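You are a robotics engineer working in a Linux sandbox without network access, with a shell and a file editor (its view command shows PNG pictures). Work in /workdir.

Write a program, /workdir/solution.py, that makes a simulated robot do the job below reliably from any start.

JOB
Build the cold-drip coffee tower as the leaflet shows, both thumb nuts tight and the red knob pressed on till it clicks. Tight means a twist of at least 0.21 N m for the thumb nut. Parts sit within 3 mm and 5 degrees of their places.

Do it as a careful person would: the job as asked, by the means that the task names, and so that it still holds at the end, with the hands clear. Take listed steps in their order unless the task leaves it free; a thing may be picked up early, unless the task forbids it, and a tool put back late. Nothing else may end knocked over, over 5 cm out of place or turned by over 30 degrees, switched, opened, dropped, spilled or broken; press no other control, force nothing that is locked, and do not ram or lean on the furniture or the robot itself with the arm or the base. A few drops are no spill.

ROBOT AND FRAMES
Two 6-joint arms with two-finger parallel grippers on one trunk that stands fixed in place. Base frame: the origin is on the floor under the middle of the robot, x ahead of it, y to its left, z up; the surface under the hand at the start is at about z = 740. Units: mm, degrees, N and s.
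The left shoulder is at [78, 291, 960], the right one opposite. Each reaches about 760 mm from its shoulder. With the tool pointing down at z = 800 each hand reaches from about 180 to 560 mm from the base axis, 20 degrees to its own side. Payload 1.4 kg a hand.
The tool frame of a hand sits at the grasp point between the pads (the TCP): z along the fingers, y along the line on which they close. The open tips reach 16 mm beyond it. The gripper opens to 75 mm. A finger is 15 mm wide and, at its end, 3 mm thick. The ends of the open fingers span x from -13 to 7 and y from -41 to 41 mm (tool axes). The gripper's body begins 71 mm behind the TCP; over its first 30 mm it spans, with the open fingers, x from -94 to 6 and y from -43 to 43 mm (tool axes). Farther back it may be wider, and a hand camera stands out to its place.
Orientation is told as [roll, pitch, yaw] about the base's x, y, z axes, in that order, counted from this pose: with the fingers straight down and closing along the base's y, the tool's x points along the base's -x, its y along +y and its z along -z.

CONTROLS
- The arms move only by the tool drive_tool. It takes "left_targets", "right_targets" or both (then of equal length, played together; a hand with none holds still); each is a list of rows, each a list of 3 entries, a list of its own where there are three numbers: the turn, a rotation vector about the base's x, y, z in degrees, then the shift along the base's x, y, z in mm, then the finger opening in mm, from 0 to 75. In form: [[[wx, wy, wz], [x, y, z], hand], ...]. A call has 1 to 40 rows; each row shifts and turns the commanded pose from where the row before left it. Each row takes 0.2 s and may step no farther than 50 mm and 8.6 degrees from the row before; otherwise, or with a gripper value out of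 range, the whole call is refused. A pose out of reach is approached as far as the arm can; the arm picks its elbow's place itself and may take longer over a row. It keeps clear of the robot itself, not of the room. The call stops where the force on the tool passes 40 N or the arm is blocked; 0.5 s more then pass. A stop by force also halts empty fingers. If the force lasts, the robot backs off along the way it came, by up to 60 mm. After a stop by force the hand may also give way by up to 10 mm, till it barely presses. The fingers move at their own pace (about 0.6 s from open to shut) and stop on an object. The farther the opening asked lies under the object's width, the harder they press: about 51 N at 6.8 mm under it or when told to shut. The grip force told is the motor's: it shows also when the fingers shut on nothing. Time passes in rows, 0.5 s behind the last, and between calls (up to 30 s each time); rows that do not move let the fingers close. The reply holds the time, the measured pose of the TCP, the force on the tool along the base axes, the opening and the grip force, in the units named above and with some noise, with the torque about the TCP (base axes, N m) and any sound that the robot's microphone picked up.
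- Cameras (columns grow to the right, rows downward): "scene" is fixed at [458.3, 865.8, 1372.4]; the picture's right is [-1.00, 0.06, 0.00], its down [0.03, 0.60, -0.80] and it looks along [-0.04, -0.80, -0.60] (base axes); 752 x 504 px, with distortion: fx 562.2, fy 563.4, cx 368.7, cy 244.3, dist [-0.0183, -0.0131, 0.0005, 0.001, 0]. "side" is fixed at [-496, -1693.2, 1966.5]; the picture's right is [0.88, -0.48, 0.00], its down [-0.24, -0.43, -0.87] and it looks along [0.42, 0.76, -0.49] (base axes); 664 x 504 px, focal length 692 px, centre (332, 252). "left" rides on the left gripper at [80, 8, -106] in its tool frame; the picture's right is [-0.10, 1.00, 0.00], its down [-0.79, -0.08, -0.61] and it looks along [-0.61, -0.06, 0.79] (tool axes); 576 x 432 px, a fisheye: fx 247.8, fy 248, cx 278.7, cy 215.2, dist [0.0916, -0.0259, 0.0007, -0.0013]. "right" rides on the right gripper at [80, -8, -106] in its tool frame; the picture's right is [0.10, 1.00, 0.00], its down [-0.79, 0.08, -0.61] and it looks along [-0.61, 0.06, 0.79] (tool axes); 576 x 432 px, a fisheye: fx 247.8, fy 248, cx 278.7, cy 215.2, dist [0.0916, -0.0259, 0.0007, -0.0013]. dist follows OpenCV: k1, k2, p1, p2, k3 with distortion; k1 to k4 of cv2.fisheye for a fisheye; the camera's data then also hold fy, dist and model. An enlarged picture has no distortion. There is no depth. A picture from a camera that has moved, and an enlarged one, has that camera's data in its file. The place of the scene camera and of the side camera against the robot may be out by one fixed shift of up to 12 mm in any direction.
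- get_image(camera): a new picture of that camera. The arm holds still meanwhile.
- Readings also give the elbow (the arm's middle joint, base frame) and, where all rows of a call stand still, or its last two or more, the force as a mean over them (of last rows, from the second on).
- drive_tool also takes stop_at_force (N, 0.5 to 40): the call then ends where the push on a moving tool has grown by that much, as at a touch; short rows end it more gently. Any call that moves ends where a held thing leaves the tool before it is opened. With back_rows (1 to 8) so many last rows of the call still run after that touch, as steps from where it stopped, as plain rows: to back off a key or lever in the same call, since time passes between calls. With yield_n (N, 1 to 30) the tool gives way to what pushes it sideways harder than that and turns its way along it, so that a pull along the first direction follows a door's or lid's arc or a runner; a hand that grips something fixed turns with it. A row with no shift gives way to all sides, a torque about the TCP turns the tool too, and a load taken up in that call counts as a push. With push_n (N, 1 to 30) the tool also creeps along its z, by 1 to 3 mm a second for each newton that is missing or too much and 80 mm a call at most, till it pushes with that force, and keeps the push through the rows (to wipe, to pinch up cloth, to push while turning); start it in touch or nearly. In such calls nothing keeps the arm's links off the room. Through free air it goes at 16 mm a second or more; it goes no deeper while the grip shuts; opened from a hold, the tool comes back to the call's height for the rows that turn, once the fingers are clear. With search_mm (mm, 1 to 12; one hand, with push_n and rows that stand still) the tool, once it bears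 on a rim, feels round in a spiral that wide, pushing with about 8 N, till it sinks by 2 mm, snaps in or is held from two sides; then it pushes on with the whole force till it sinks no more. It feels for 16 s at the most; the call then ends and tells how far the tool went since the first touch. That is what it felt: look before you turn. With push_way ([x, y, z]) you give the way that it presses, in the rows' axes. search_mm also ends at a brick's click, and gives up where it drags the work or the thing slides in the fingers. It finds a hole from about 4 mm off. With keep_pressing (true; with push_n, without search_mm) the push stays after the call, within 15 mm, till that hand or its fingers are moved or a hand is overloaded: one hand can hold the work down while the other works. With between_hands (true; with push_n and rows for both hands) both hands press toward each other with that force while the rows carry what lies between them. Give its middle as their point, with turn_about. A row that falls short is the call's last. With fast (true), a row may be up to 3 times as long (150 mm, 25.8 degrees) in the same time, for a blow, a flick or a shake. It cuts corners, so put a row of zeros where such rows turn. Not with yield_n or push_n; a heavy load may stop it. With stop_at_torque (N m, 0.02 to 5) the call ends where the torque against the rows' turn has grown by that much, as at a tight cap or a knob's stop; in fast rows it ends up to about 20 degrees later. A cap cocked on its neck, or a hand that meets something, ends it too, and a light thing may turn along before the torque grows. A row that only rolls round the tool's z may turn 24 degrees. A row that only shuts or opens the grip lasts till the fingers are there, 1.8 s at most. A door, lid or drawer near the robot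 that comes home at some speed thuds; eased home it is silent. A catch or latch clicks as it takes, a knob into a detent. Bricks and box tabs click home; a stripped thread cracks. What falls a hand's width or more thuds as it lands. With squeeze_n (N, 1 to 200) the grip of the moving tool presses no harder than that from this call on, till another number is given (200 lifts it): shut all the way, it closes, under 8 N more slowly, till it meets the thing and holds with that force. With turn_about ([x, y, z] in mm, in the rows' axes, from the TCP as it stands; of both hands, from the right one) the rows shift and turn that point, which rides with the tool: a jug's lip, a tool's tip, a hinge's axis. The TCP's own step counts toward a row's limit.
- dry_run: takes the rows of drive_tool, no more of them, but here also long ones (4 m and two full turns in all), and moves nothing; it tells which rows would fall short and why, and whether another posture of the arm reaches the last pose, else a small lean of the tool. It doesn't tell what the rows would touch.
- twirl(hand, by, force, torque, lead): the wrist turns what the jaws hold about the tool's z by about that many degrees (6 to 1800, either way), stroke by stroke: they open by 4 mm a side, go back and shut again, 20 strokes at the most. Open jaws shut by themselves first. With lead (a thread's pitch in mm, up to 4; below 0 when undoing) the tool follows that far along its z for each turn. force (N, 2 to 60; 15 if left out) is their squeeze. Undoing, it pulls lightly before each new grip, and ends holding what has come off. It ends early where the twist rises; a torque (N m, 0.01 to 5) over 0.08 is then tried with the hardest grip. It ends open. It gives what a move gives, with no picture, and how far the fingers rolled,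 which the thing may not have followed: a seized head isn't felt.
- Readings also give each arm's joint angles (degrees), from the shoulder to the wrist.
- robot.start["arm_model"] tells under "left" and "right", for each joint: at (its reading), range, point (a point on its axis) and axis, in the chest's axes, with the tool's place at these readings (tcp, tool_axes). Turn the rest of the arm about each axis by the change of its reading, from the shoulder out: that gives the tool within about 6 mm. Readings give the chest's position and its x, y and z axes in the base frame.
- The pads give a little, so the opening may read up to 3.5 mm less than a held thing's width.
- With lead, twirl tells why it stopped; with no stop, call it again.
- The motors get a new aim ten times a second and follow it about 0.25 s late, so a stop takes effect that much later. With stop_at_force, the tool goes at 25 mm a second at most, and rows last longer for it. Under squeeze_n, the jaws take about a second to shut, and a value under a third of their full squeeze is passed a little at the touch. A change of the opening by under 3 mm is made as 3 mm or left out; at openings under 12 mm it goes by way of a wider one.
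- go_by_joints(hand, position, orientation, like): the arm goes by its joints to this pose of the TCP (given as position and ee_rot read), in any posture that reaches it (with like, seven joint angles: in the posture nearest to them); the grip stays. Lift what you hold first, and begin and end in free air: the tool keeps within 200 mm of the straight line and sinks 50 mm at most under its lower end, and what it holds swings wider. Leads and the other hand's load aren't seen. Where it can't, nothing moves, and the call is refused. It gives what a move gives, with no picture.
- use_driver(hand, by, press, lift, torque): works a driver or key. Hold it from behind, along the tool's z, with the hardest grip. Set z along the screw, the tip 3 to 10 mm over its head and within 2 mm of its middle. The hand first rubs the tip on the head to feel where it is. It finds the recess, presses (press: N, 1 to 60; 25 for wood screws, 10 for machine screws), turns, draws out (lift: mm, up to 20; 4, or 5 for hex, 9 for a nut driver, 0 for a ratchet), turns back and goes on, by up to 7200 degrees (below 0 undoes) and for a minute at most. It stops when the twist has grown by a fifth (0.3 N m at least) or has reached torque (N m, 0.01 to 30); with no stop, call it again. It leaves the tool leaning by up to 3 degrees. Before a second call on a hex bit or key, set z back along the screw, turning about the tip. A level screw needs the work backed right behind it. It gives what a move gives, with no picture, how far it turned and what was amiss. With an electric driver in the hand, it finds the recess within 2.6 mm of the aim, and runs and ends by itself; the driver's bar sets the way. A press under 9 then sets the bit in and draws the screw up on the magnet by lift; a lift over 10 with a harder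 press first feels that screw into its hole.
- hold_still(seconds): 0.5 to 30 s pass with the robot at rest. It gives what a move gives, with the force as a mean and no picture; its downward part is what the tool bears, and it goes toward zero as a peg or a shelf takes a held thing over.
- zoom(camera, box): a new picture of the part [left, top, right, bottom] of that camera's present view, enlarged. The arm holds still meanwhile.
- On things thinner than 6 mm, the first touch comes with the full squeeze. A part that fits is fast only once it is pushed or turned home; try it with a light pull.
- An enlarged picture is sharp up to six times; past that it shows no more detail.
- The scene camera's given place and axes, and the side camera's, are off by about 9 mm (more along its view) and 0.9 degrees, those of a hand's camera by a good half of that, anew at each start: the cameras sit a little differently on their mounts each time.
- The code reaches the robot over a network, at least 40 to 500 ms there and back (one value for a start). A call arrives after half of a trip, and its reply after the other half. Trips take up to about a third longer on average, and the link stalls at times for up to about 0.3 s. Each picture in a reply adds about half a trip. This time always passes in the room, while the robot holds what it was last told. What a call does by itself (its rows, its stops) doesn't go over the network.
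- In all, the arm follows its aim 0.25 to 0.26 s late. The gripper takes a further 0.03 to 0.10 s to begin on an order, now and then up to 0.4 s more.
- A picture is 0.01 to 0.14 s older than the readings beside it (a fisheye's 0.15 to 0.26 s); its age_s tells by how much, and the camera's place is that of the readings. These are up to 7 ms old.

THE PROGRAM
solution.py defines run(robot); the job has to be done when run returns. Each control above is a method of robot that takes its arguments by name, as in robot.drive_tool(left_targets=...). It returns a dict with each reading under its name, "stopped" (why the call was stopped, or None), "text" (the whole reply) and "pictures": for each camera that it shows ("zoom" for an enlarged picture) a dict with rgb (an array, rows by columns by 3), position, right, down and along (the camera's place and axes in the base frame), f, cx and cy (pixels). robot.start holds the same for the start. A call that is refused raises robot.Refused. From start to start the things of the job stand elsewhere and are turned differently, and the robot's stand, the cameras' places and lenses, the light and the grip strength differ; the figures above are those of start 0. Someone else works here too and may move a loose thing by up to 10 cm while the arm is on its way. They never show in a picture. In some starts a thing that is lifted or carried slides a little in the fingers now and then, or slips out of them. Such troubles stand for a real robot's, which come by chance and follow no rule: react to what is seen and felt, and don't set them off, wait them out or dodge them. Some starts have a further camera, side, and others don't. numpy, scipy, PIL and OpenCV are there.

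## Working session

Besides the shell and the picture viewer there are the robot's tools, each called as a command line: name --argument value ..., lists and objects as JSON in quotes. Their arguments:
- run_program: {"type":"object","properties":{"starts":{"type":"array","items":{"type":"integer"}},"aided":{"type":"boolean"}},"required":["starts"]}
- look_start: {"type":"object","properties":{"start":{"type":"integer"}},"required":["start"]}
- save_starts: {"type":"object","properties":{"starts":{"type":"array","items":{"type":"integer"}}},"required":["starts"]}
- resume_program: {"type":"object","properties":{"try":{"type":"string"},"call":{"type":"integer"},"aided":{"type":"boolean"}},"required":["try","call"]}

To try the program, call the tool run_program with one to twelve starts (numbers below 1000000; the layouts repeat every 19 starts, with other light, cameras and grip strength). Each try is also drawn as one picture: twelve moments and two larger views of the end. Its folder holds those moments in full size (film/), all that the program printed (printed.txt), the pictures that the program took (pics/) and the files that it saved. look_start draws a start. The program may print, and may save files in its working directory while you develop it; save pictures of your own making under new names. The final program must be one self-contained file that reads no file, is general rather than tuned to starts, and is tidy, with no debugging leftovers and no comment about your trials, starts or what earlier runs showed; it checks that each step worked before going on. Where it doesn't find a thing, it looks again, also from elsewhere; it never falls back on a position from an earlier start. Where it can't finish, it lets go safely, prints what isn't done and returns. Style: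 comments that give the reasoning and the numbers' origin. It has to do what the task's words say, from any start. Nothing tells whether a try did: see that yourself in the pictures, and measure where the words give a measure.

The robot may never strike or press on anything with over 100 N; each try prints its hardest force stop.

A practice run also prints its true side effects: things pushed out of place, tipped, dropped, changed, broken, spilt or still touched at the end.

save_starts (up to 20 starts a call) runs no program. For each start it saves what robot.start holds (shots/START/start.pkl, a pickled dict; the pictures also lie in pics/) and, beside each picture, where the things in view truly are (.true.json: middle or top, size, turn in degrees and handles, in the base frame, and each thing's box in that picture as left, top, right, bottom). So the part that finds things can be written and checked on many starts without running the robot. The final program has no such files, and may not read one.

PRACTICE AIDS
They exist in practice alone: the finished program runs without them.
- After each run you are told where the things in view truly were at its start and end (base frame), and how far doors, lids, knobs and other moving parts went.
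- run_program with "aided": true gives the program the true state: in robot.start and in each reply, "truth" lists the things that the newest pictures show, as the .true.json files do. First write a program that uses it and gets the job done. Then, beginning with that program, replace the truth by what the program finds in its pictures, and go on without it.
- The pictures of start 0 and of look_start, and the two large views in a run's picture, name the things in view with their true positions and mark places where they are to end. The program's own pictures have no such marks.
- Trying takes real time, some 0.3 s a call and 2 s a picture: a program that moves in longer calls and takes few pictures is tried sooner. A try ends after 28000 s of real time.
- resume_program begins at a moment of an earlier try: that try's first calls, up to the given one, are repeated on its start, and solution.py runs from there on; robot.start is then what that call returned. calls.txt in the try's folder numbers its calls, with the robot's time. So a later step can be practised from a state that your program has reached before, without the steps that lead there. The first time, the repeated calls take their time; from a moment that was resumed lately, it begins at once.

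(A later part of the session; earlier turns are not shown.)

```bash
cd /workdir; cat dev/src/00_head.py dev/src/10_geometry.py dev/src/20_shapes.py
```

```text
"""Build the cold-drip coffee tower in the order of its leaflet."""
import collections
import functools
import itertools

import cv2
import numpy as np
from scipy.sparse.csgraph import dijkstra
from scipy.spatial import ConvexHull
from scipy.spatial.distance import cdist

TABLE = 740.0       # height of the work top, from the task
OPEN = 75.0         # the gripper's widest opening


class Trouble(Exception):
    """A step did not work out."""


# ---------------------------------------------------------------------------
# Geometry. Poses are 4 x 4 matrices; lengths are in mm and angles in degrees.
# ---------------------------------------------------------------------------

def rot(vector):
    return cv2.Rodrigues(np.radians(np.asarray(vector, float)))[0]


def rotvec(R):
    sine = np.array([R[2, 1] - R[1, 2], R[0, 2] - R[2, 0], R[1, 0] - R[0, 1]]) / 2
    size, cosine = np.linalg.norm(sine), (np.trace(R) - 1) / 2
    if size < 1e-4 and cosine < 0:
        return np.degrees(cv2.Rodrigues(np.ascontiguousarray(R))[0].ravel())
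    return np.degrees(sine * (np.arctan2(size, cosine) / size if size > 1e-12 else 1))


def frame(*axes):
    """The rotation nearest to three rounded axes."""
    left, _, right = np.linalg.svd(np.array(axes, float).T)
    return left @ right


def pose(place=(0, 0, 0), R=None):
    T = np.eye(4)
    T[:3, 3] = place
    if R is not None:
        T[:3, :3] = R
    return T


def upright(x, y, yaw=0, z=TABLE):
    return pose((x, y, z), rot((0, 0, yaw)))


def inverse(T):
    return pose(-T[:3, :3].T @ T[:3, 3], T[:3, :3].T)


def carry(T, points):
    return np.asarray(points, float) @ T[:3, :3].T + T[:3, 3]


def nudged(T, twist):
    """T shifted and turned by six numbers given in its own axes."""
    return T @ pose(twist[:3], rot(twist[3:]))


def twist_between(A, B):
    D = inverse(A) @ B
    return np.r_[D[:3, 3], rotvec(D[:3, :3])]


def shifted(T, shift):
    return pose(T[:3, 3] + shift, T[:3, :3])


def raised(T, height):
    return shifted(T, (0, 0, height))


def gap(A, B):
    """Distance and angle between two poses."""
    twist = twist_between(A, B)
    return np.linalg.norm(twist[:3]), np.linalg.norm(twist[3:])


def between(A, B, step, turn):
    """Evenly spaced poses after A up to B, at most step mm and turn degrees apart."""
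    count = int(max(1, *np.ceil(np.divide(gap(A, B), (step, turn)))))
    return [nudged(A, twist_between(A, B) * (i + 1) / count) for i in range(count)]


def unit(vector):
    return np.asarray(vector, float) / np.linalg.norm(vector)


def yaw_of(T):
    return np.degrees(np.arctan2(T[1, 0], T[0, 0]))


def lean_of(T):
    return np.degrees(np.arccos(np.clip(T[2, 2], -1, 1)))


def wrapped(angle, period=360):
    return (angle + period / 2) % period - period / 2


DOWN = np.diag([-1.0, 1.0, -1.0])       # the tool's axes at roll = pitch = yaw = 0


def attitude(heading, tilt):
    """Tool axes with level jaws, the fingers tilted from straight down toward the heading."""
    return rot((0, 0, heading)) @ rot((0, -tilt, 0)) @ DOWN


def rectangle(x0, x1, y0, y1, *heights):
    return [(x, y, z) for z in heights for x, y in ((x0, y0), (x1, y0), (x1, y1), (x0, y1))]


def ring(radius, z, x=0.0, count=12):
    angle = np.arange(count) * 2 * np.pi / count
    return np.c_[x + radius * np.cos(angle), radius * np.sin(angle), np.full(count, float(z))]


class Hull:
    """A convex solid, kept as its bounding planes."""

    def __init__(self, corners):
        self.hull = ConvexHull(corners)
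        self.planes = np.unique(self.hull.equations.round(5), axis=0)

    def skin(self, step):
        """Its corners, and points about step mm apart on the edges of its triangles."""
        corners = self.hull.points
        points = list(corners[self.hull.vertices])
        for i, j in {tuple(sorted(pair)) for face in self.hull.simplices for pair in itertools.combinations(face, 2)}:
            for point in np.linspace(corners[i], corners[j], int(np.linalg.norm(corners[i] - corners[j]) / step) + 2):
                if cdist([point], points).min() > 0.7 * step:
                    points.append(point)
        return np.array(points)

    def distance(self, points):
        """Negative inside; never more than the true distance outside."""
        return (points @ self.planes[:, :3].T + self.planes[:, 3]).max(axis=-1)

    def hides(self, points, eye, swell):
        """Which sight lines from the points to the eye pass through the swollen solid."""
        start = points @ self.planes[:, :3].T + self.planes[:, 3] - swell
        slope = (eye - points) @ self.planes[:, :3].T
        slope[np.abs(slope) < 1e-9] = 1e-9
        enter = np.where(slope < 0, -start / slope, 0).max(axis=1)
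        leave = np.where(slope > 0, -start / slope, 1).min(axis=1)
        return np.maximum(enter, 0) < np.minimum(leave, 1)


class Tube:
    """An upright hollow cylinder on the x axis of its part."""

    def __init__(self, bore, radius, z0, z1, x=0.0):
        self.bore, self.radius, self.z0, self.z1, self.x = bore, radius, z0, z1, x

    def hides(self, points, eye, swell):
        way = eye - points
        way[np.abs(way) < 1e-9] = 1e-9
        ends = (np.array([[self.z0 - swell], [self.z1 + swell]]) - points[:, 2]) / way[:, 2]
        first, last = np.maximum(ends.min(axis=0), 0), np.minimum(ends.max(axis=0), 1)
        start, way = points[:, :2] - (self.x, 0), way[:, :2]
        nearest = np.clip(-(start * way).sum(axis=1) / (way * way).sum(axis=1), first, last)
        reach = [np.linalg.norm(start + t[:, None] * way, axis=1) for t in (nearest, first, last)]
        return ((first < last) & (reach[0] < self.radius + swell)
                & (np.maximum(reach[1], reach[2]) > self.bore - swell))

    def outline(self, eye):
        """The two lines along which the wall turns away from the eye."""
        across = eye[:2] - (self.x, 0)
        distance = np.linalg.norm(across)
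        if self.z1 - self.z0 < 5 or distance < self.radius + 1:
            return []
        angles = np.arctan2(across[1], across[0]) + np.arccos(self.radius / distance) * np.array([1, -1])
        feet = np.c_[self.x + self.radius * np.cos(angles), self.radius * np.sin(angles)]
        return [((*foot, self.z0 + 1), (*foot, self.z1 - 1)) for foot in feet]

    def balls(self):
        """Rows of x, y, z and radius that stand for the solid in clearance checks."""
        if self.radius < 10:
            heights = np.linspace(self.z0 + 2, self.z1 - 2, int((self.z1 - self.z0) / 6) + 2)
            return np.array([(self.x, 0, z, self.radius) for z in heights])
        heights = np.linspace(self.z0, self.z1, int((self.z1 - self.z0) / 10) + 2)
        points = [ring(self.radius, z, self.x, int(self.radius * 0.8)) for z in heights]
        points += [ring(r, self.z1, self.x, int(r * 0.7) + 1) for r in np.arange(self.radius - 9, self.bore, -9)]
        return np.pad(np.vstack(points), ((0, 0), (0, 1)))


# ---------------------------------------------------------------------------
# The things of the job. Sizes were measured in close-up pictures; each part's
# origin is the middle of its foot.
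# ---------------------------------------------------------------------------

class Shape:
    """What a part looks like (circles, lines), what it hides (solids) and the room it takes."""

    def __init__(self, tubes=(), circles=(), lines=(), slab=None, rounding=0, glass=()):
        self.tubes = [Tube(*tube) for tube in tubes]
        self.circles, self.lines, self.solids = list(circles), list(lines), list(self.tubes)
        self.slab, self.rounding = slab, rounding
        balls = [tube.balls() for tube in self.tubes + [Tube(*tube) for tube in glass]]
        if slab:
            x, y, z = np.divide(slab, (2, 2, 1)) - rounding
            self.corners = np.array(rectangle(-x, x, -y, y, rounding, z))
            self.solids.append(Hull(self.corners))
            balls.append([(u, v, slab[2] - 2, 2) for u in np.linspace(2 - slab[0] / 2, slab[0] / 2 - 2, slab[0] // 10)
                          for v in np.linspace(2 - slab[1] / 2, slab[1] / 2 - 2, slab[1] // 10 + 1)])
        self.balls = np.vstack(balls) if balls else np.zeros((0, 4))
        self.height = max([tube[3] for tube in (*tubes, *glass)] + [slab[2] if slab else 0])
        self.radius = max(np.hypot(self.balls[:, 0], self.balls[:, 1]) + self.balls[:, 3], default=0)
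        self.extent = np.hypot(self.radius, self.height / 2) + 2

    def slab_lines(self, eye):
        """A sharp slab shows all its level edges; a rounded one only its outline."""
        for i in range(8 if self.slab else 0):
            a, b = self.corners[i], self.corners[i // 4 * 4 + (i + 1) % 4]
            outward = unit(np.cross(b - a, eye - a))
            sides = (self.corners - a) @ outward
            if not self.rounding or min(sides.max(), -sides.min()) < 1e-6:
                yield np.array([a, b]) - np.sign(sides.sum()) * self.rounding * outward

    def edges(self, eye, step):
        """Points about step mm apart on the edges that the eye sees, and their directions."""
        points, ways = [], []
        for radius, z, *x in self.circles:
            count = int(max(10, 2 * np.pi * radius / step))
            points.append(ring(radius, z, *x, count=count))
            ways.append(np.cross((0, 0, 1), ring(1, 0, count=count)))
        for a, b in [*self.lines, *self.slab_lines(eye), *(line for tube in self.tubes for line in tube.outline(eye))]:
            way = np.subtract(b, a)
            count = int(max(2, np.linalg.norm(way) / step))
            points.append(a + np.outer((np.arange(count) + 0.5) / count, way))
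            ways.append(np.tile(unit(way), (count, 1)))
        points, ways = np.vstack(points), np.vstack(ways)
        seen = ~self.hides(points, eye, -0.15)
        return points[seen], ways[seen]

    def hides(self, points, eye, swell):
        hidden = np.zeros(len(points), bool)
        for solid in self.solids:
            hidden |= solid.hides(points, eye, swell)
        return hidden


def cap(spigot, bore):
    """A 56 mm flange on a 7 mm spigot, with 1 mm chamfers: shower disc, collar and lid."""
    return Shape(tubes=[(bore, 28, 7, 16), (bore + 1, 27, 16, 17), (bore, spigot, 0, 7)],
                 circles=[(28, 7), (28, 16), (27, 17), (bore + 1, 17), (bore, 16), (spigot, 0.7)])


def vessel(neck, shoulder, height, band, rim=()):
    """Clear glass shows faintly; the cameras go by its coloured band, and by a rim that stands well apart."""
    return Shape(tubes=[(28, 28.4, *band)], circles=[(28.4, z) for z in band] + [(r, height) for r in rim],
                 glass=[(neck - 3, neck, 0, shoulder), (25, 28, shoulder, height)])


def spacer(height):
    return Shape(tubes=[(4.5, 9, 0, height)], circles=[(9, 0.3), (9, height - 0.3), (4.9, height - 0.4)])


SLAB, ROD, ROD_TOP = 16, 62, 222    # the base: slab thickness, rods from the middle, their height
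LEAFLET_TOP = (170, 243)            # an A3 sheet leans back this far and stands this high
RACK_SLOTS = {"valve": 100, "short 1": 50, "short 2": 0, "long 1": -50, "long 2": -100}

# Polished rods mirror their surroundings at the very edge, so 8 mm ones look 7.6 mm thick.
SHAPES = {
    "base": Shape(slab=(170, 100, SLAB), rounding=2.5,
                  tubes=[(29.6, 32.5, SLAB - 1, SLAB + 3.5)] + [(0, 3.8, SLAB, ROD_TOP - 1, x) for x in (-ROD, ROD)],
                  circles=[(radius, SLAB + z) for radius in (29.6, 32.5) for z in (0, 3.8)]
                  + [(2.8, ROD_TOP, x) for x in (-ROD, ROD)]),
    "shelf": Shape(slab=(160, 56, 12), circles=[(19.7, 12), (4.4, 12, -ROD), (4.4, 12, ROD)]),
    "long": spacer(100),
    "short": spacer(70),
    "carafe": vessel(28, 5, 74, (40, 58), rim=(25, 28)),
    "cup": vessel(19.2, 26, 66, (54, 64)),
    "reservoir": vessel(14.4, 24, 78, (64, 76)),
    "mesh": Shape(tubes=[(0, 24, 0, 3), (0, 3, 3, 18), (0, 6.5, 18, 27.5)],
                  circles=[(24, 0.2), (24, 3), (20, 3), (6.5, 18), (6, 28)]),
    "disc": cap(24.4, 3),
    "collar": cap(19.2, 15),
    "lid": cap(24.4, 4.6),
    "nut": Shape(tubes=[(4.5, 14, 4, 14), (4.5, 8.6, 0, 4)], circles=[(14, 14), (14, 4), (4.5, 14), (8.6, 0)]),
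    "valve": Shape(tubes=[(0, 3.8, 0, 97)], circles=[(2.8, 98)]),
    "knob": Shape(tubes=[(0, 12, 0, 13), (0, 11, 13, 14)], circles=[(12, 0), (12, 13), (11, 14)]),
    "rack": Shape(slab=(250, 64, 10), tubes=[(5, 11, 10, 35, RACK_SLOTS["valve"])],
                  circles=[(11, 35, RACK_SLOTS["valve"])]),
    "leaflet": Shape(lines=[((0, -210, 2), (0, 210, 2))]
                     + [((LEAFLET_TOP[0], -210, LEAFLET_TOP[1]), (LEAFLET_TOP[0], 210, LEAFLET_TOP[1]))]
                     + [((0, y, 2), (LEAFLET_TOP[0], y, LEAFLET_TOP[1])) for y in (-210, 210)]),
}

# The leaflet's order, with each part's place on the base: x along the rods' line, and the height of its foot.
STEPS = {"long 2": (ROD, 16), "long 1": (-ROD, 16), "carafe": (0, 16), "shelf 1": (0, 116), "cup": (0, 102),
         "mesh": (0, 131), "short 2": (ROD, 128), "short 1": (-ROD, 128), "disc": (0, 161), "shelf 2": (0, 198),
         "collar": (0, 203), "nut 1": (ROD, 210), "nut 2": (-ROD, 210), "reservoir": (0, 196), "valve": (0, 200),
         "lid": (0, 267), "knob": (0, 290)}

# A finger's outline as its own camera sees it, in tool axes with y counted outward from the pad.
FINGER_OUTLINE = [(-48.5, 2.2, -32), (-36.9, 1.3, -20), (-17.5, 0, 1.4), (-4.8, 0, 15.4),
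                  (5.5, 0, 15.4), (5.9, 2.7, 16), (6, 7.6, -11.6), (6.1, 12.6, -24)]


def fingers_shape(opening):
    outlines = [(np.array(FINGER_OUTLINE) + (0, opening / 2, 0)) * (1, side, 1) for side in (1, -1)]
    return Shape(lines=[line for outline in outlines for line in itertools.pairwise(outline)])


# The hand in tool axes, from the task's figures and from pictures by the other hand.
# A finger's rows give z, its back edge's x and its thickness; its front edge is at x = 6.
FINGER = [(16, -5, 3), (0, -19, 6), (-12, -31, 8), (-24, -43, 13), (-35, -57, 19), (-47, -92, 25), (-62, -95, 26)]
HOUSING = [Hull(rectangle(-95, 7, -46, 46, -57, -82)),
           Hull(np.vstack([ring(31, z, -44, 8) for z in (-80, -195)])),     # motors
           Hull(rectangle(-95, -70, -17, 17, -80, -107))]
CAMERA_MOUNT = [Hull(rectangle(-15, 75, -14, 14, -110, -124)), Hull(rectangle(70, 104, -24, 24, -98, -132))]
FINGER_HULLS = {side: [Hull([corner for z, back, thick in rows
                             for corner in rectangle(back, 6, 0, side * thick, z)])
                       for rows in (FINGER[:3], FINGER[2:5], FINGER[4:])] for side in (1, -1)}


def hand_solids(opening, camera=True):
    """The hand's convex pieces, each with its shift along the tool's y."""
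    return ([(hull, side * opening / 2) for side, hulls in FINGER_HULLS.items() for hull in hulls]
            + [(hull, 0) for hull in HOUSING + CAMERA_MOUNT * camera])


@functools.cache
def skin_of(hull):
    return np.pad(hull.skin(14), ((0, 0), (0, 1)))


def hand_balls(opening):
    """Points all over the hand, as balls without size."""
    return np.vstack([skin_of(hull) + (0, y, 0, 0) for hull, y in hand_solids(opening)])
```

View /workdir/start0/pics/000_scene.png

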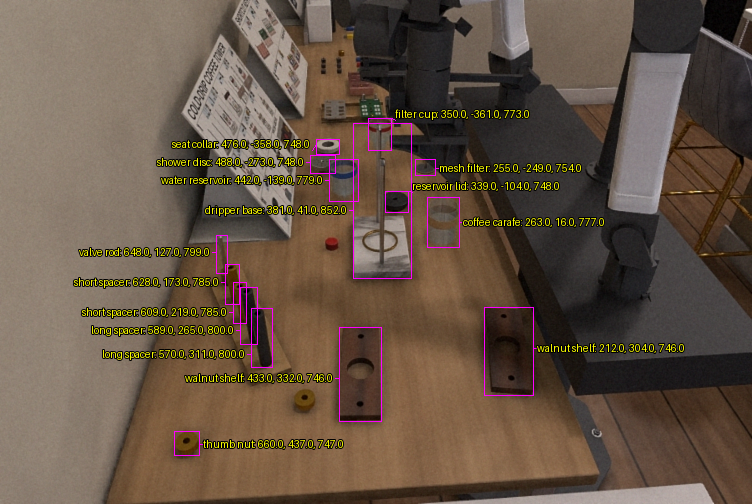

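```bash
cd /workdir; cat dev/src/30_chain.py dev/src/40_vision.py
```

```text
# ---------------------------------------------------------------------------
# Kinematics and the running estimate
# ---------------------------------------------------------------------------

class Chain:
    """Closed-form kinematics of one arm, set up from robot.start["arm_model"].

    Its six angles are: swivel about the vertical, three pitches (shoulder, elbow, wrist)
    and the wrist's sideways bend and roll. Each differs from a joint reading only by a
    sign and a constant.
    """

    def __init__(self, model, chest):
        joints = [0, 1, 3, 4, 5, 6]     # the third of the seven readings is a dummy
        points, axes = np.array(model["point"])[joints] + chest, np.array(model["axis"])[joints]
        tool = pose(np.add(model["tcp"], chest), frame(*model["tool_axes"]))
        wrist = points[5] + axes[5] * ((points[4] - points[5]) @ axes[5])   # the last two axes meet here
        self.foot = np.r_[points[0, :2], points[1, 2]]
        self.shoulder = np.linalg.norm(points[1] - self.foot)
        self.links = np.linalg.norm(np.diff([*points[1:4], wrist], axis=0), axis=1)
        self.wrist = carry(inverse(tool), wrist)
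        self.start = tool
        sense = np.sign([axes[0, 2], 1, 1, 1, axes[4] @ np.cross(axes[3], tool[:3, 2]), axes[5] @ tool[:3, 2]])
        ranges = np.array(model["range"])[joints] - np.array(model["at"])[joints, None]
        self.low, self.high = np.sort(self.angles(tool)[0][:, None] + sense[:, None] * ranges, axis=1).T

    def angles(self, T):
        """The angles for a tool pose, and by how many mm the arm could stretch farther."""
        wrist = carry(T, self.wrist) - self.foot
        swivel = np.degrees(np.arctan2(wrist[1], wrist[0]))
        R = rot((0, 0, -swivel)) @ T[:3, :3]
        pitch = np.arctan2(R[0, 2], R[2, 2]) % (2 * np.pi)
        upper, fore, last = self.links
        out = np.hypot(wrist[0], wrist[1]) - self.shoulder - last * np.sin(pitch)
        up = wrist[2] - last * np.cos(pitch)
        elbow = np.arccos(np.clip((out ** 2 + up ** 2 - upper ** 2 - fore ** 2) / (2 * upper * fore), -1, 1))
        shoulder = np.arctan2(out, up) - np.arctan2(fore * np.sin(elbow), upper + fore * np.cos(elbow))
        rest = [shoulder, elbow, pitch - shoulder - elbow, -np.arcsin(R[1, 2]), np.arctan2(R[1, 0], R[1, 1])]
        return np.r_[swivel, np.degrees(rest)], upper + fore - np.hypot(out, up)

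    def joints(self, angles):
        """The places of shoulder, elbow, wrist pitch joint and wrist centre."""
        swivel, pitches = np.radians(angles[0]), np.radians(np.cumsum(angles[1:4]))
        out = self.shoulder + np.cumsum(np.r_[0, self.links * np.sin(pitches)])
        up = np.cumsum(np.r_[0, self.links * np.cos(pitches)])
        return self.foot + np.c_[out * np.cos(swivel), out * np.sin(swivel), up]

    def tool(self, angles):
        R = (rot((0, 0, angles[0])) @ rot((0, angles[1:4].sum(), 0))
             @ rot((angles[4], 0, 0)) @ rot((0, 0, angles[5])))
        return pose(self.joints(angles)[3] - R @ self.wrist, R)

    def balls(self, angles):
        """Rows of x, y, z and radius that cover the links and the wrist's side motor."""
        shoulder, elbow, pitch, wrist = self.joints(angles)
        side = rot((0, 0, angles[0])) @ rot((0, angles[1:4].sum(), 0)) @ (-1, 0, 0)
        centres = [*np.linspace(shoulder, elbow, 5), *np.linspace(elbow, pitch, 6)[1:],
                   wrist + 55 * side, pitch + 40 * side, wrist]
        return np.c_[centres, [50, 40, 40, 40, 55, 45, 40, 40, 40, 45, 42, 35, 36]]


class Belief:
    """One Gaussian over every unknown: the errors of arms and cameras, and the parts' places."""

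    def __init__(self):
        self.mean, self.cov = np.zeros(0), np.zeros((0, 0))

    def add(self, sigma):
        slot = len(self.mean) + np.arange(len(sigma))
        self.mean, self.cov = np.pad(self.mean, (0, len(slot))), np.pad(self.cov, (0, len(slot)))
        self.loosen(slot, sigma)
        return slot

    def loosen(self, slot, sigma):
        self.cov[slot, slot] += np.square(sigma)

    def fade(self, slot, keep, sigma):
        """Keep only a share of what is known about these unknowns; sigma is their natural spread."""
        keep = np.broadcast_to(keep, len(slot))
        self.mean[slot] *= keep
        self.cov[slot] *= keep[:, None]
        self.cov[:, slot] *= keep
        self.loosen(slot, np.sqrt(1 - keep ** 2) * sigma)

    def slopes(self, function, slots):
        """How the pose function(mean) moves, in its own axes, with each unknown."""
        centre, slopes = function(self.mean), np.zeros((6, len(self.mean)))
        for i in slots:
            mean = self.mean.copy()
            mean[i] += 0.01
            slopes[:, i] = twist_between(centre, function(mean)) / 0.01
        return slopes

    def update(self, slopes, information, pull):
        """Kalman update with a measurement of a pose, in information form."""
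        cross = self.cov @ slopes.T
        gain = cross @ np.linalg.inv(np.eye(6) + information @ slopes @ cross)
        self.mean += gain @ pull
        self.cov -= gain @ information @ cross.T
        self.cov = (self.cov + self.cov.T) / 2


class Frame:
    """A pose under estimation: a nominal pose on a parent, corrected by six unknowns."""

    def __init__(self, belief):
        self.belief, self.slot = belief, belief.add(np.ones(6))
        self.parent = self.rest = None

    def put(self, parent, rest, sigma):
        self.parent, self.rest = parent, rest
        self.belief.fade(self.slot, 0.0, np.array(sigma))

    def relative(self, mean=None):
        return nudged(self.rest, (self.belief.mean if mean is None else mean)[self.slot])

    def pose(self, mean=None):
        return self.parent.pose(mean) @ self.relative(mean) if self.parent else self.relative(mean)

    def slots(self):
        return np.r_[self.slot, self.parent.slots()] if self.parent else self.slot


class Body(Frame):
    """A thing that rests on the table (no parent), in a hand or on the tower."""

    def __init__(self, belief, name):
        super().__init__(belief)
        self.name, self.kind = name, name.split()[0]
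        self.shape = SHAPES[self.kind]

    def balls(self, T=None):
        return np.c_[carry(self.pose() if T is None else T, self.shape.balls[:, :3]), self.shape.balls[:, 3]]

    def middle(self):
        return carry(self.pose(), (0, 0, self.shape.height / 2))

    def distance(self, points):
        """How far points of the table (x, y) lie outside its footprint."""
        T = self.pose()
        local = np.abs((points - T[:2, 3]) @ T[:2, :2])
        if self.shape.slab:
            return np.linalg.norm(np.maximum(local - np.divide(self.shape.slab[:2], 2), 0), axis=-1)
        return np.linalg.norm(local, axis=-1) - self.shape.radius

    def doubt(self, shift, turn=0.0):
        """The thing may have slid or turned on what it stands on."""
        self.belief.loosen(self.slot, np.array([shift, shift, 0, 0, 0, turn]))


# ---------------------------------------------------------------------------
# Measuring in pictures: a part's edges are drawn where it is expected and
# pulled onto the edges that the picture shows.
# ---------------------------------------------------------------------------

class Lens:
    """Maps points in a camera's axes to the pixels of a fisheye picture or of an enlarged, undistorted one."""

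    def __init__(self, picture):
        self.focal = np.array([picture["f"], picture.get("fy", picture["f"])])
        self.centre = np.array([picture["cx"], picture["cy"]])
        self.size = np.array(picture["rgb"].shape[1::-1])
        self.dist = picture["dist"] if picture.get("model") == "fisheye" else None

    def pixels(self, points):
        flat, depth = points[..., :2], points[..., 2:]
        if self.dist is None:
            return self.centre + self.focal * np.clip(flat / np.maximum(depth, 1e-3), -5, 5)
        out = np.linalg.norm(flat, axis=-1, keepdims=True) + 1e-9
        angle = np.minimum(np.arctan2(out, depth), 1.5)
        return self.centre + self.focal * flat / out * angle * np.polyval([*self.dist[::-1], 1], angle ** 2)

    def shows(self, points, border=4):
        """In the picture, and within the 63 degrees past which a fisheye's image circle darkens."""
        pixels = self.pixels(points)
        return ((pixels > border).all(axis=-1) & (pixels < self.size - 1 - border).all(axis=-1)
                & (points[..., 2] > 0.45 * np.linalg.norm(points, axis=-1)))


def camera_pose(picture):
    return pose(picture["position"], frame(picture["right"], picture["down"], picture["along"]))


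class Camera(Frame):
    """A hand's camera. Its mount is off by a good half of a fixed camera's 9 mm and 0.9 degrees."""

    def __init__(self, arm, picture):
        super().__init__(arm.cell.belief)
        self.lens = Lens(picture)
        self.put(arm, inverse(arm.read) @ camera_pose(picture), [4, 4, 4, 0.35, 0.35, 0.35])

    def box(self, points):
        """The square to enlarge so that it holds the points, or None if they are out of view."""
        points = carry(inverse(self.pose()), points)
        pixels = self.lens.pixels(points[self.lens.shows(points)])
        if len(pixels) == 0:
            return None
        # Enlarging more than six times shows no more detail.
        half = np.clip(np.ptp(pixels, axis=0).max() / 2, self.lens.size[0] / 12, self.lens.size[1] / 2 - 1)
        middle = np.clip((pixels.min(axis=0) + pixels.max(axis=0)) / 2, half, self.lens.size - 1 - half)
        return [int(value) for value in (*(middle - half), *(middle + half))]


def sample(image, pixels, mode=cv2.INTER_LINEAR):
    pixels = pixels.astype(np.float32)
    return cv2.remap(image, pixels[..., 0], pixels[..., 1], mode, borderMode=cv2.BORDER_REPLICATE)


def blurred(image, sigma):
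    return cv2.GaussianBlur(image, (0, 0), sigma)


def doubled(normals):
    """Directions at twice their angle, so that light-to-dark and dark-to-light count alike."""
    x, y = normals[..., 0], normals[..., 1]
    return np.stack([x * x - y * y, 2 * x * y], axis=-1)


def edge_field(image, faint):
    """Each pixel's doubled edge normal, of length near 1 where the contrast is well over faint."""
    slopes = np.stack([cv2.Sobel(image, cv2.CV_32F, *order, scale=1 / 8) for order in ((1, 0), (0, 1))], axis=-1)
    field = doubled(slopes).sum(axis=2)
    return field / (np.linalg.norm(field, axis=-1, keepdims=True) + faint ** 2)


class View:
    """One picture. It is kept as log colour, in which neither exposure nor colour cast changes an edge."""

    FAINT = 0.035       # change of log colour per pixel that wood grain and noise stay under

    def __init__(self, camera, picture, reads):
        self.camera, self.lens, self.reads = camera, Lens(picture), reads
        self.image = blurred(np.log(picture["rgb"].astype(np.float32) + 16), 0.8)
        self.field = edge_field(self.image, self.FAINT)

    def draw(self, T, points, ways):
        """Pixels and normals of edge points, and the pixels that each moves per mm or degree of the part."""
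        pixels = self.lens.pixels(carry(T, points))
        motion = np.stack([self.lens.pixels(carry(T, points + step)) - pixels for step in np.eye(3) * 0.1], 2) * 10
        tangents = np.einsum("nij,nj->ni", motion, ways)
        normals = tangents[:, ::-1] * (1, -1) / (np.linalg.norm(tangents, axis=1, keepdims=True) + 1e-9)
        across = np.einsum("ni,nij->nj", normals, motion)
        return pixels, normals, np.c_[across, np.radians(np.cross(points, across))]

    def slide(self, pixels, normals, spread):
        """The shift, within 3.5 spreads, that lays the drawn edges best on the picture's, and its grain."""
        step = max(1.0, spread / 7)
        line = np.arange(-25, 26) * step
        shifts = np.stack(np.meshgrid(*[line[np.abs(line) <= 3.5 * spread + 2]] * 2), axis=-1).reshape(-1, 2)
        few = slice(None, None, len(pixels) // 150 + 1)
        field = sample(blurred(self.field, step), pixels[few] + shifts[:, None])
        score = (field * doubled(normals[few])).sum(axis=2).mean(axis=1)
        score *= 1 - 0.02 * (shifts ** 2).sum(axis=1) / (spread + 1) ** 2      # ties go to the nearer one
        return shifts[score.argmax()], step

    def nearest_edges(self, pixels, normals, sigma):
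        """Along each normal: the offset to the picture's edge, and how sure that match is (0 to 1)."""
        offsets = np.arange(-int(2.5 * sigma) - 2.5, int(2.5 * sigma) + 2.6, 0.5)
        lines = pixels[:, None] + offsets[:, None] * normals[:, None]
        aside = (normals[:, ::-1] * (1, -1))[:, None]
        profile = np.mean([sample(self.image, lines + k * aside, cv2.INTER_CUBIC) for k in (-1.5, 0, 1.5)], axis=0)
        contrast = np.linalg.norm(profile[:, 2:] - profile[:, :-2], axis=2)
        before, here, after = contrast[:, :-2], contrast[:, 1:-1], contrast[:, 2:]
        peak = (here > before) & (here >= after)
        offsets = offsets[2:-2] + peak * 0.25 * (before - after) / np.minimum(before + after - 2 * here, -1e-6)
        parallel = (sample(self.field, lines[:, 2:-2]) * doubled(normals)[:, None]).sum(axis=2)
        weights = peak * np.maximum(parallel, 0) * np.exp(-0.5 * (offsets / sigma) ** 2)
        total = weights.sum(axis=1)
        return (weights * offsets).sum(axis=1) / (total + 1e-9), np.minimum(total / 0.5, 1)

    def fit(self, T, cov, points, ways):
        """Fit a part that is expected at T (camera axes) with the given covariance.

        Returns what the picture tells about the part's twist from T, as information matrix
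        and pull; then the fit's quality and surprise.
        """
        prior = np.linalg.inv(cov + 1e-6 * np.eye(6))
        pixels, normals, slopes = self.draw(T, points, ways)
        spread = np.sqrt(np.percentile(np.einsum("ni,ij,nj->n", slopes, cov, slopes), 85))
        shift, step = self.slide(pixels, normals, spread)
        offsets, sure = normals @ shift, np.ones(len(points))
        # Sizes are known to about 0.15 mm and edges to 0.3 px. These errors are shared by
        # neighbouring points, so all points together count as no more than 16.
        noise = np.hypot(0.3, 0.15 * np.median(np.linalg.norm(slopes[:, :3], axis=1)))
        share = min(16 / len(points), 0.2)
        # Growing the part by 0.1 mm is a seventh unknown: it keeps size from passing for distance.
        outward = points - points.mean(axis=0)
        outward *= 0.1 / np.sqrt((outward ** 2).sum(axis=1).mean())
        twist = np.zeros(6)
        widest = max(2.0 * step, 0.4 * spread, 2.0 * noise, 1.5)
        for i, sigma in enumerate([step, *np.geomspace(widest, max(noise, 0.8), 6)]):
            if i:
                pixels, normals, slopes = self.draw(nudged(T, twist), points, ways)
                offsets, sure = self.nearest_edges(pixels, normals, sigma)
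            weights = sure * share / noise ** 2
            growth = (slopes[:, :3] * outward).sum(axis=1)
            mixed = slopes.T @ (weights * growth)
            weighted = slopes.T * weights - np.outer(mixed, weights * growth) / (1 + weights @ growth ** 2)
            information, pull = weighted @ slopes, weighted @ (offsets + slopes @ twist)
            twist = np.linalg.solve(information + prior, pull)
        return information, pull, sure.mean(), np.sqrt(twist @ prior @ twist)


# A measurement of a pose. Quality is the share of the drawn edges that found an edge, surprise
# how many standard deviations it lies from the expected pose, and share how much of it is in view.
Fit = collections.namedtuple("Fit", "information pull quality surprise slopes share")
```

```bash
cd /workdir; cat dev/src/45_search.py dev/src/50_arm.py
```

```text
# ---------------------------------------------------------------------------
# Finding things: pictures are laid flat on level planes, where a standing
# part shows as circles of known size and height round a known colour.
# ---------------------------------------------------------------------------

# Per kind: circles (radius, height); rings on which its colour is sampled; that colour as log
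# brightness, red over green and green over blue, each against the wooden top; and its spread.
SIGNS = {
    "base": ([(32.5, 18), (29.6, 18)], [(24, 16), (42, 16)], (0.2, -0.16, -0.2), (0.3, 0.08, 0.1)),
    "shelf": ([(19.7, 12)], [(24, 12)], (-0.43, 0.05, -0.08), (0.25, 0.08, 0.1)),
    "long": ([(9, 110)], [(2, 42), (2, 78)], (-0.88, -0.14, -0.24), (0.3, 0.1, 0.12)),
    "short": ([(9, 80)], [(2, 28), (2, 64)], (-0.62, 0.17, 0.8), (0.35, 0.12, 0.3)),
    "carafe": ([(28.4, 40), (28.4, 58), (27, 74)], [(28, 50)], (-0.08, -0.04, -0.03), (0.25, 0.07, 0.08)),
    "cup": ([(28.4, 54), (28.4, 64)], [(28, 58)], (-0.2, 0.18, -0.11), (0.3, 0.17, 0.08)),
    "reservoir": ([(28.4, 64), (28.4, 76)], [(28, 70)], (-0.15, -0.23, -0.36), (0.3, 0.13, 0.18)),
    "mesh": ([(24, 3), (20, 3), (6.3, 28)], [(15, 3)], (-0.2, -0.18, -0.24), (0.25, 0.08, 0.1)),
    "disc": ([(27.5, 16), (3.5, 16)], [(23, 16), (7, 16)], (0.03, -0.14, -0.19), (0.3, 0.08, 0.1)),
    "collar": ([(27.5, 16), (15.5, 16)], [(22, 16)], (0.28, -0.15, -0.18), (0.3, 0.08, 0.1)),
    "lid": ([(27.5, 16), (5.3, 16)], [(22, 16), (12, 16)], (-0.57, -0.19, -0.23), (0.25, 0.08, 0.1)),
    "nut": ([(14, 12), (4.5, 12)], [(10, 12)], (-0.25, 0.05, 0.5), (0.35, 0.08, 0.2)),
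    "knob": ([(12, 12)], [(7, 12)], (-0.35, 0.55, -0.25), (0.3, 0.25, 0.12)),
}
WHITE = ((0.25, -0.16, -0.2), (0.3, 0.08, 0.1))


def tint(colour):
    return np.stack([colour.mean(axis=-1), colour[..., 0] - colour[..., 1], colour[..., 1] - colour[..., 2]], axis=-1)


def likeness(tints, expected, spread):
    return np.exp(-0.5 * (((tints - expected) / spread) ** 2).mean(axis=-1))


class Search:
    """Scores from 0 to 1, over a grid on the table, for kinds of part standing there."""

    STEP = 1.5

    def __init__(self, kinds, x0=140, x1=780, y0=-660, y1=660):
        self.grid = np.stack(np.meshgrid(np.arange(x0, x1, self.STEP), np.arange(y0, y1, self.STEP)), axis=-1)
        # Per kind, over the views: the best score, the sum of scores and their number.
        self.tallies = {kind: np.zeros((3, *self.grid.shape[:2]), np.float32) for kind in (*kinds, "paper")}
        self.views = []

    def kernel(self, radius):
        """A soft ring that sums to one, and the doubled normals on it."""
        line = np.arange(-int(radius / self.STEP) - 2, int(radius / self.STEP) + 3) * self.STEP
        offsets = np.stack(np.meshgrid(line, line), axis=-1)
        distance = np.linalg.norm(offsets, axis=-1, keepdims=True) + 1e-9
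        weights = np.exp(-0.5 * ((distance[..., 0] - radius) / 0.8) ** 2)
        return weights / weights.sum(), doubled(offsets / distance)

    def add(self, view):
        back = inverse(view.camera.pose())
        self.views.append((view, back))
        coarse = carry(back, np.pad(self.grid[::16, ::16], ((0, 0), (0, 0), (0, 1)), constant_values=TABLE))
        rows, columns = np.nonzero(view.lens.shows(coarse) & (np.linalg.norm(coarse, axis=-1) < 700))
        tints = tint(view.image[::6, ::6]).reshape(-1, 3)
        wood = tints[np.abs(tints[:, 1] + tints[:, 2] - 0.55) < 0.27]       # the top is the one large warm area
        if len(rows) == 0 or len(wood) < 50:
            return
        window = tuple(slice(max(16 * index.min() - 32, 0), 16 * index.max() + 32) for index in (rows, columns))
        table = carry(back, np.pad(self.grid[window], ((0, 0), (0, 0), (0, 1)), constant_values=TABLE))
        table, up = table.astype(np.float32), back[:3, 2].astype(np.float32)

        @functools.cache
        def level(z):
            image = sample(view.image, view.lens.pixels(table + z * up))
            return tint(image) - np.median(wood, axis=0), edge_field(image, 0.03)

        @functools.cache
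        def circle(radius, z):
            weights, normals = self.kernel(radius)
            return sum(cv2.filter2D(level(z)[1][..., i], -1, weights * normals[..., i]) for i in (0, 1))

        @functools.cache
        def shown(z):
            """How many steps inside the picture's border a point of this level lies."""
            inside = view.lens.shows(table + z * up).astype(np.uint8)
            return cv2.distanceTransform(inside, cv2.DIST_L2, 3)

        for kind, tally in self.tallies.items():
            if kind == "paper":
                score, seen = likeness(level(3)[0], *WHITE), shown(3) > 0
            else:
                circles, rings, colour, spread = SIGNS[kind]
                alike = [likeness(cv2.filter2D(level(z)[0], -1, self.kernel(r)[0]), colour, spread) for r, z in rings]
                score = np.maximum(np.mean([circle(*each) for each in circles], axis=0), 0) * np.min(alike, axis=0)
                # Views agree only to some 3 mm, so each lends its score to the neighbourhood.
                score = blurred(cv2.dilate(score, np.ones((4, 4))), 1.5)
                seen = shown(circles[0][1]) > 0.85 * circles[0][0] / self.STEP
            tally[0][window] = np.maximum(tally[0][window], score * seen)
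            tally[1][window] += score * seen
            tally[2][window] += seen

    def score(self, kind):
        """A blend of the best view and the mean: a thing may be hidden in some views, but shows in more than one."""
        best, total, count = self.tallies[kind]
        return (best + 2 * total / (count + 0.5)) / 3

    def candidates(self, kind, allowed=True, count=5):
        """The best few places for this kind, as score, x and y."""
        score, found = self.score(kind) * allowed, []
        for _ in range(count):
            best = np.unravel_index(score.argmax(), score.shape)
            found.append((float(score[best]), *self.grid[best]))
            score[np.linalg.norm(self.grid - self.grid[best], axis=-1) < 25] = 0
        return found

    def rack(self, allowed=True):
        """The score, x, y and turn of the rack, from the row of four spacers that stand on it."""
        scores = {kind: self.score(kind) * allowed for kind in ("long", "short")}
        best = (0, 0, 0, 0)
        for yaw in np.arange(0, 360, 2):
            way = rot((0, 0, yaw))[:2, 0] / self.STEP
            total = sum(cv2.warpAffine(scores[name.split()[0]], np.c_[np.eye(2), -slot * way], self.grid.shape[1::-1],
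                                       flags=cv2.INTER_NEAREST) for name, slot in RACK_SLOTS.items() if name != "valve")
            place = np.unravel_index(total.argmax(), total.shape)
            best = max(best, (total[place] / 4, *self.grid[place], yaw))
        return best

    def heading(self, shape, x, y):
        """The turn at which a slab's edges agree best with the views."""
        yaws = np.arange(0, 180, 3)
        agreement = np.zeros(len(yaws))
        for view, back in self.views:
            if view.lens.shows(carry(back, (x, y, TABLE))):
                field = blurred(view.field, 3 * view.lens.focal[0] / 400)       # by 3 mm at the usual distance
                for i, yaw in enumerate(yaws):
                    T = back @ upright(x, y, yaw)
                    points, ways = shape.edges(inverse(T)[:3, 3], 8)
                    pixels, normals, _ = view.draw(T, points, ways)
                    shown = view.lens.shows(carry(T, points))
                    agreement[i] += (sample(field, pixels[None])[0] * doubled(normals))[shown].sum()
        return yaws[agreement.argmax()]

    def leaflet(self):
        """The x of the leaflet's foot and the y of its left end.

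        Its foot is a 420 mm line with paper behind, wood before and wood past its left end.
        """
        paper = self.score("paper")
        behind, before, length, beside = (int(size / self.STEP) for size in (20, 20, 420, 60))
        kernel = np.zeros((length + beside, before + behind))
        kernel[:length, before:], kernel[:length, :before], kernel[length:, before:] = 1, -1, -2
        score = cv2.filter2D(paper, -1, kernel / length / behind, anchor=(before, length), borderType=0)
        score[(self.grid[..., 0] < 450) | (self.grid[..., 1] > 400)] = 0       # a white table stands on the left
        best = np.unravel_index(score.argmax(), score.shape)
        return (float(score[best]), *self.grid[best])


# ---------------------------------------------------------------------------
# The arms
# ---------------------------------------------------------------------------

class Arm:
    """One arm. Its methods take and give true poses; only read and aim are as the motors tell.

    The true joint angles differ from the read ones by an offset, a part that grows with
    the angle (sag), and play that changes as the joint moves. The belief holds all three.
    """

    MIDDLE = np.array([0, 10, 100, 40, 0, 0])               # angles of a usual working posture
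    PLAY = np.array([0.15, 0.15, 0.15, 0.3, 0.3, 0.3])      # what the other two leave unexplained

    def __init__(self, cell, side):
        start, belief = cell.robot.start, cell.belief
        self.cell, self.side, self.sign = cell, side, 1 if side == "left" else -1
        self.chain = Chain(start["arm_model"][side], start["chest position"])
        self.offset, self.sag = belief.add([2, 2, 2, 2.5, 2.5, 4]), belief.add([0.5] * 6)
        self.play, self.shift = belief.add(self.PLAY), belief.add([2, 2, 2])
        self.angles = self.chain.angles(self.chain.start)[0]
        self.note(start)
        self.aim, self.opening, self.held = self.read, OPEN, None
        self.camera = Camera(self, start["pictures"][side])
        self.fingers = Frame(belief)
        self.fingers.put(self, np.eye(4), [0.1, 0.1, 0.1, 0.05, 0.05, 0.05])

    def note(self, reply):
        roll, pitch, yaw = reply[self.side + "_ee_rot"]
        R = rot((0, 0, yaw)) @ rot((0, pitch, 0)) @ rot((roll, 0, 0)) @ DOWN
        self.note_pose(pose(reply[self.side + "_position"], R))
        self.width = reply[self.side + "_grip_width"]

    def note_pose(self, read):
        angles = self.chain.angles(read)[0]
        self.cell.belief.fade(self.play, np.exp(-np.abs(angles - self.angles) / 15), self.PLAY)
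        self.read, self.angles = read, angles

    def error(self, angles, mean):
        return mean[self.offset] + mean[self.play] + mean[self.sag] * np.radians(angles - self.MIDDLE)

    def tool(self, angles, mean=None):
        mean = self.cell.belief.mean if mean is None else mean
        return shifted(self.chain.tool(angles + self.error(angles, mean)), mean[self.shift])

    def pose(self, mean=None):
        return self.tool(self.angles, mean)

    def slots(self):
        return np.r_[self.offset, self.sag, self.play, self.shift]

    def solve(self, T):
        """The angles, as they would be read, that bring the tool truly to T."""
        mean = self.cell.belief.mean
        true = self.chain.angles(shifted(T, -mean[self.shift]))[0]
        return true - self.error(true - self.error(true, mean), mean)

    def leeway(self, angles):
        """Degrees to the nearest joint limit. Under 15 degrees of bend the elbow counts as stretched."""
        return min((angles - self.chain.low).min(), (self.chain.high - angles).min(), angles[2] - 15)

    def rows(self, path):
        """Rows that take the aim through these read poses."""
        rows = []
        for T in path:
            turn, shift = rotvec(T[:3, :3] @ self.aim[:3, :3].T), T[:3, 3] - self.aim[:3, 3]
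            rows.append([turn.tolist(), shift.tolist(), float(self.opening)])
            self.aim = T
        return rows

    def line(self, T, step=25):
        """Read poses on the straight way from the aim to the true pose T."""
        return between(self.aim, self.chain.tool(self.solve(T)), step, 6)

    def go(self, T, step=25, rest=2, **options):
        return self.cell.drive({self: self.line(T, step)}, rest, **options)

    def trust(self):
        """Count further moves from where the tool is, which takes out the soft joints' droop."""
        self.aim = self.read

    def settle(self, T, within=1.5, tries=3):
        """Bring the tool to T in free air. Friction leaves each try about a millimetre off."""
        for _ in range(tries):
            distance, angle = gap(self.pose(), T)
            if distance < within and angle < within:
                return
            self.trust()
            self.go(T)

    def jaws(self, opening, **options):
        self.opening = opening
        return self.cell.drive({self: [self.aim]}, 2, **options)

    def vantage(self, target, heading, dip, distance):
        """The tool pose from which the hand's camera looks at the target along this heading and dip.

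        The sight line runs 18 degrees off the tool's z, clear of the fingertips at 33.
        """
        R = attitude(heading, 72 - dip)
        eye = target - distance * rot((0, 0, heading)) @ rot((0, dip, 0))[:, 0]
        return pose(eye - R @ self.camera.relative()[:3, 3], R)

    def bearing(self, point):
        """The heading along which the arm reaches straight out to the point."""
        return np.degrees(np.arctan2(*(point[:2] - self.chain.foot[:2])[::-1]))

    def balls(self, T=None, opening=None):
        """Hand and links as the other arm has to avoid them, with the controller's own margin."""
        T = self.pose() if T is None else T
        hand = hand_balls(self.opening if opening is None else opening)
        return np.vstack([np.c_[carry(T, hand[:, :3]), hand[:, 3] + 12],
                          self.chain.balls(self.chain.angles(T)[0]) + (0, 0, 0, 12)])
```

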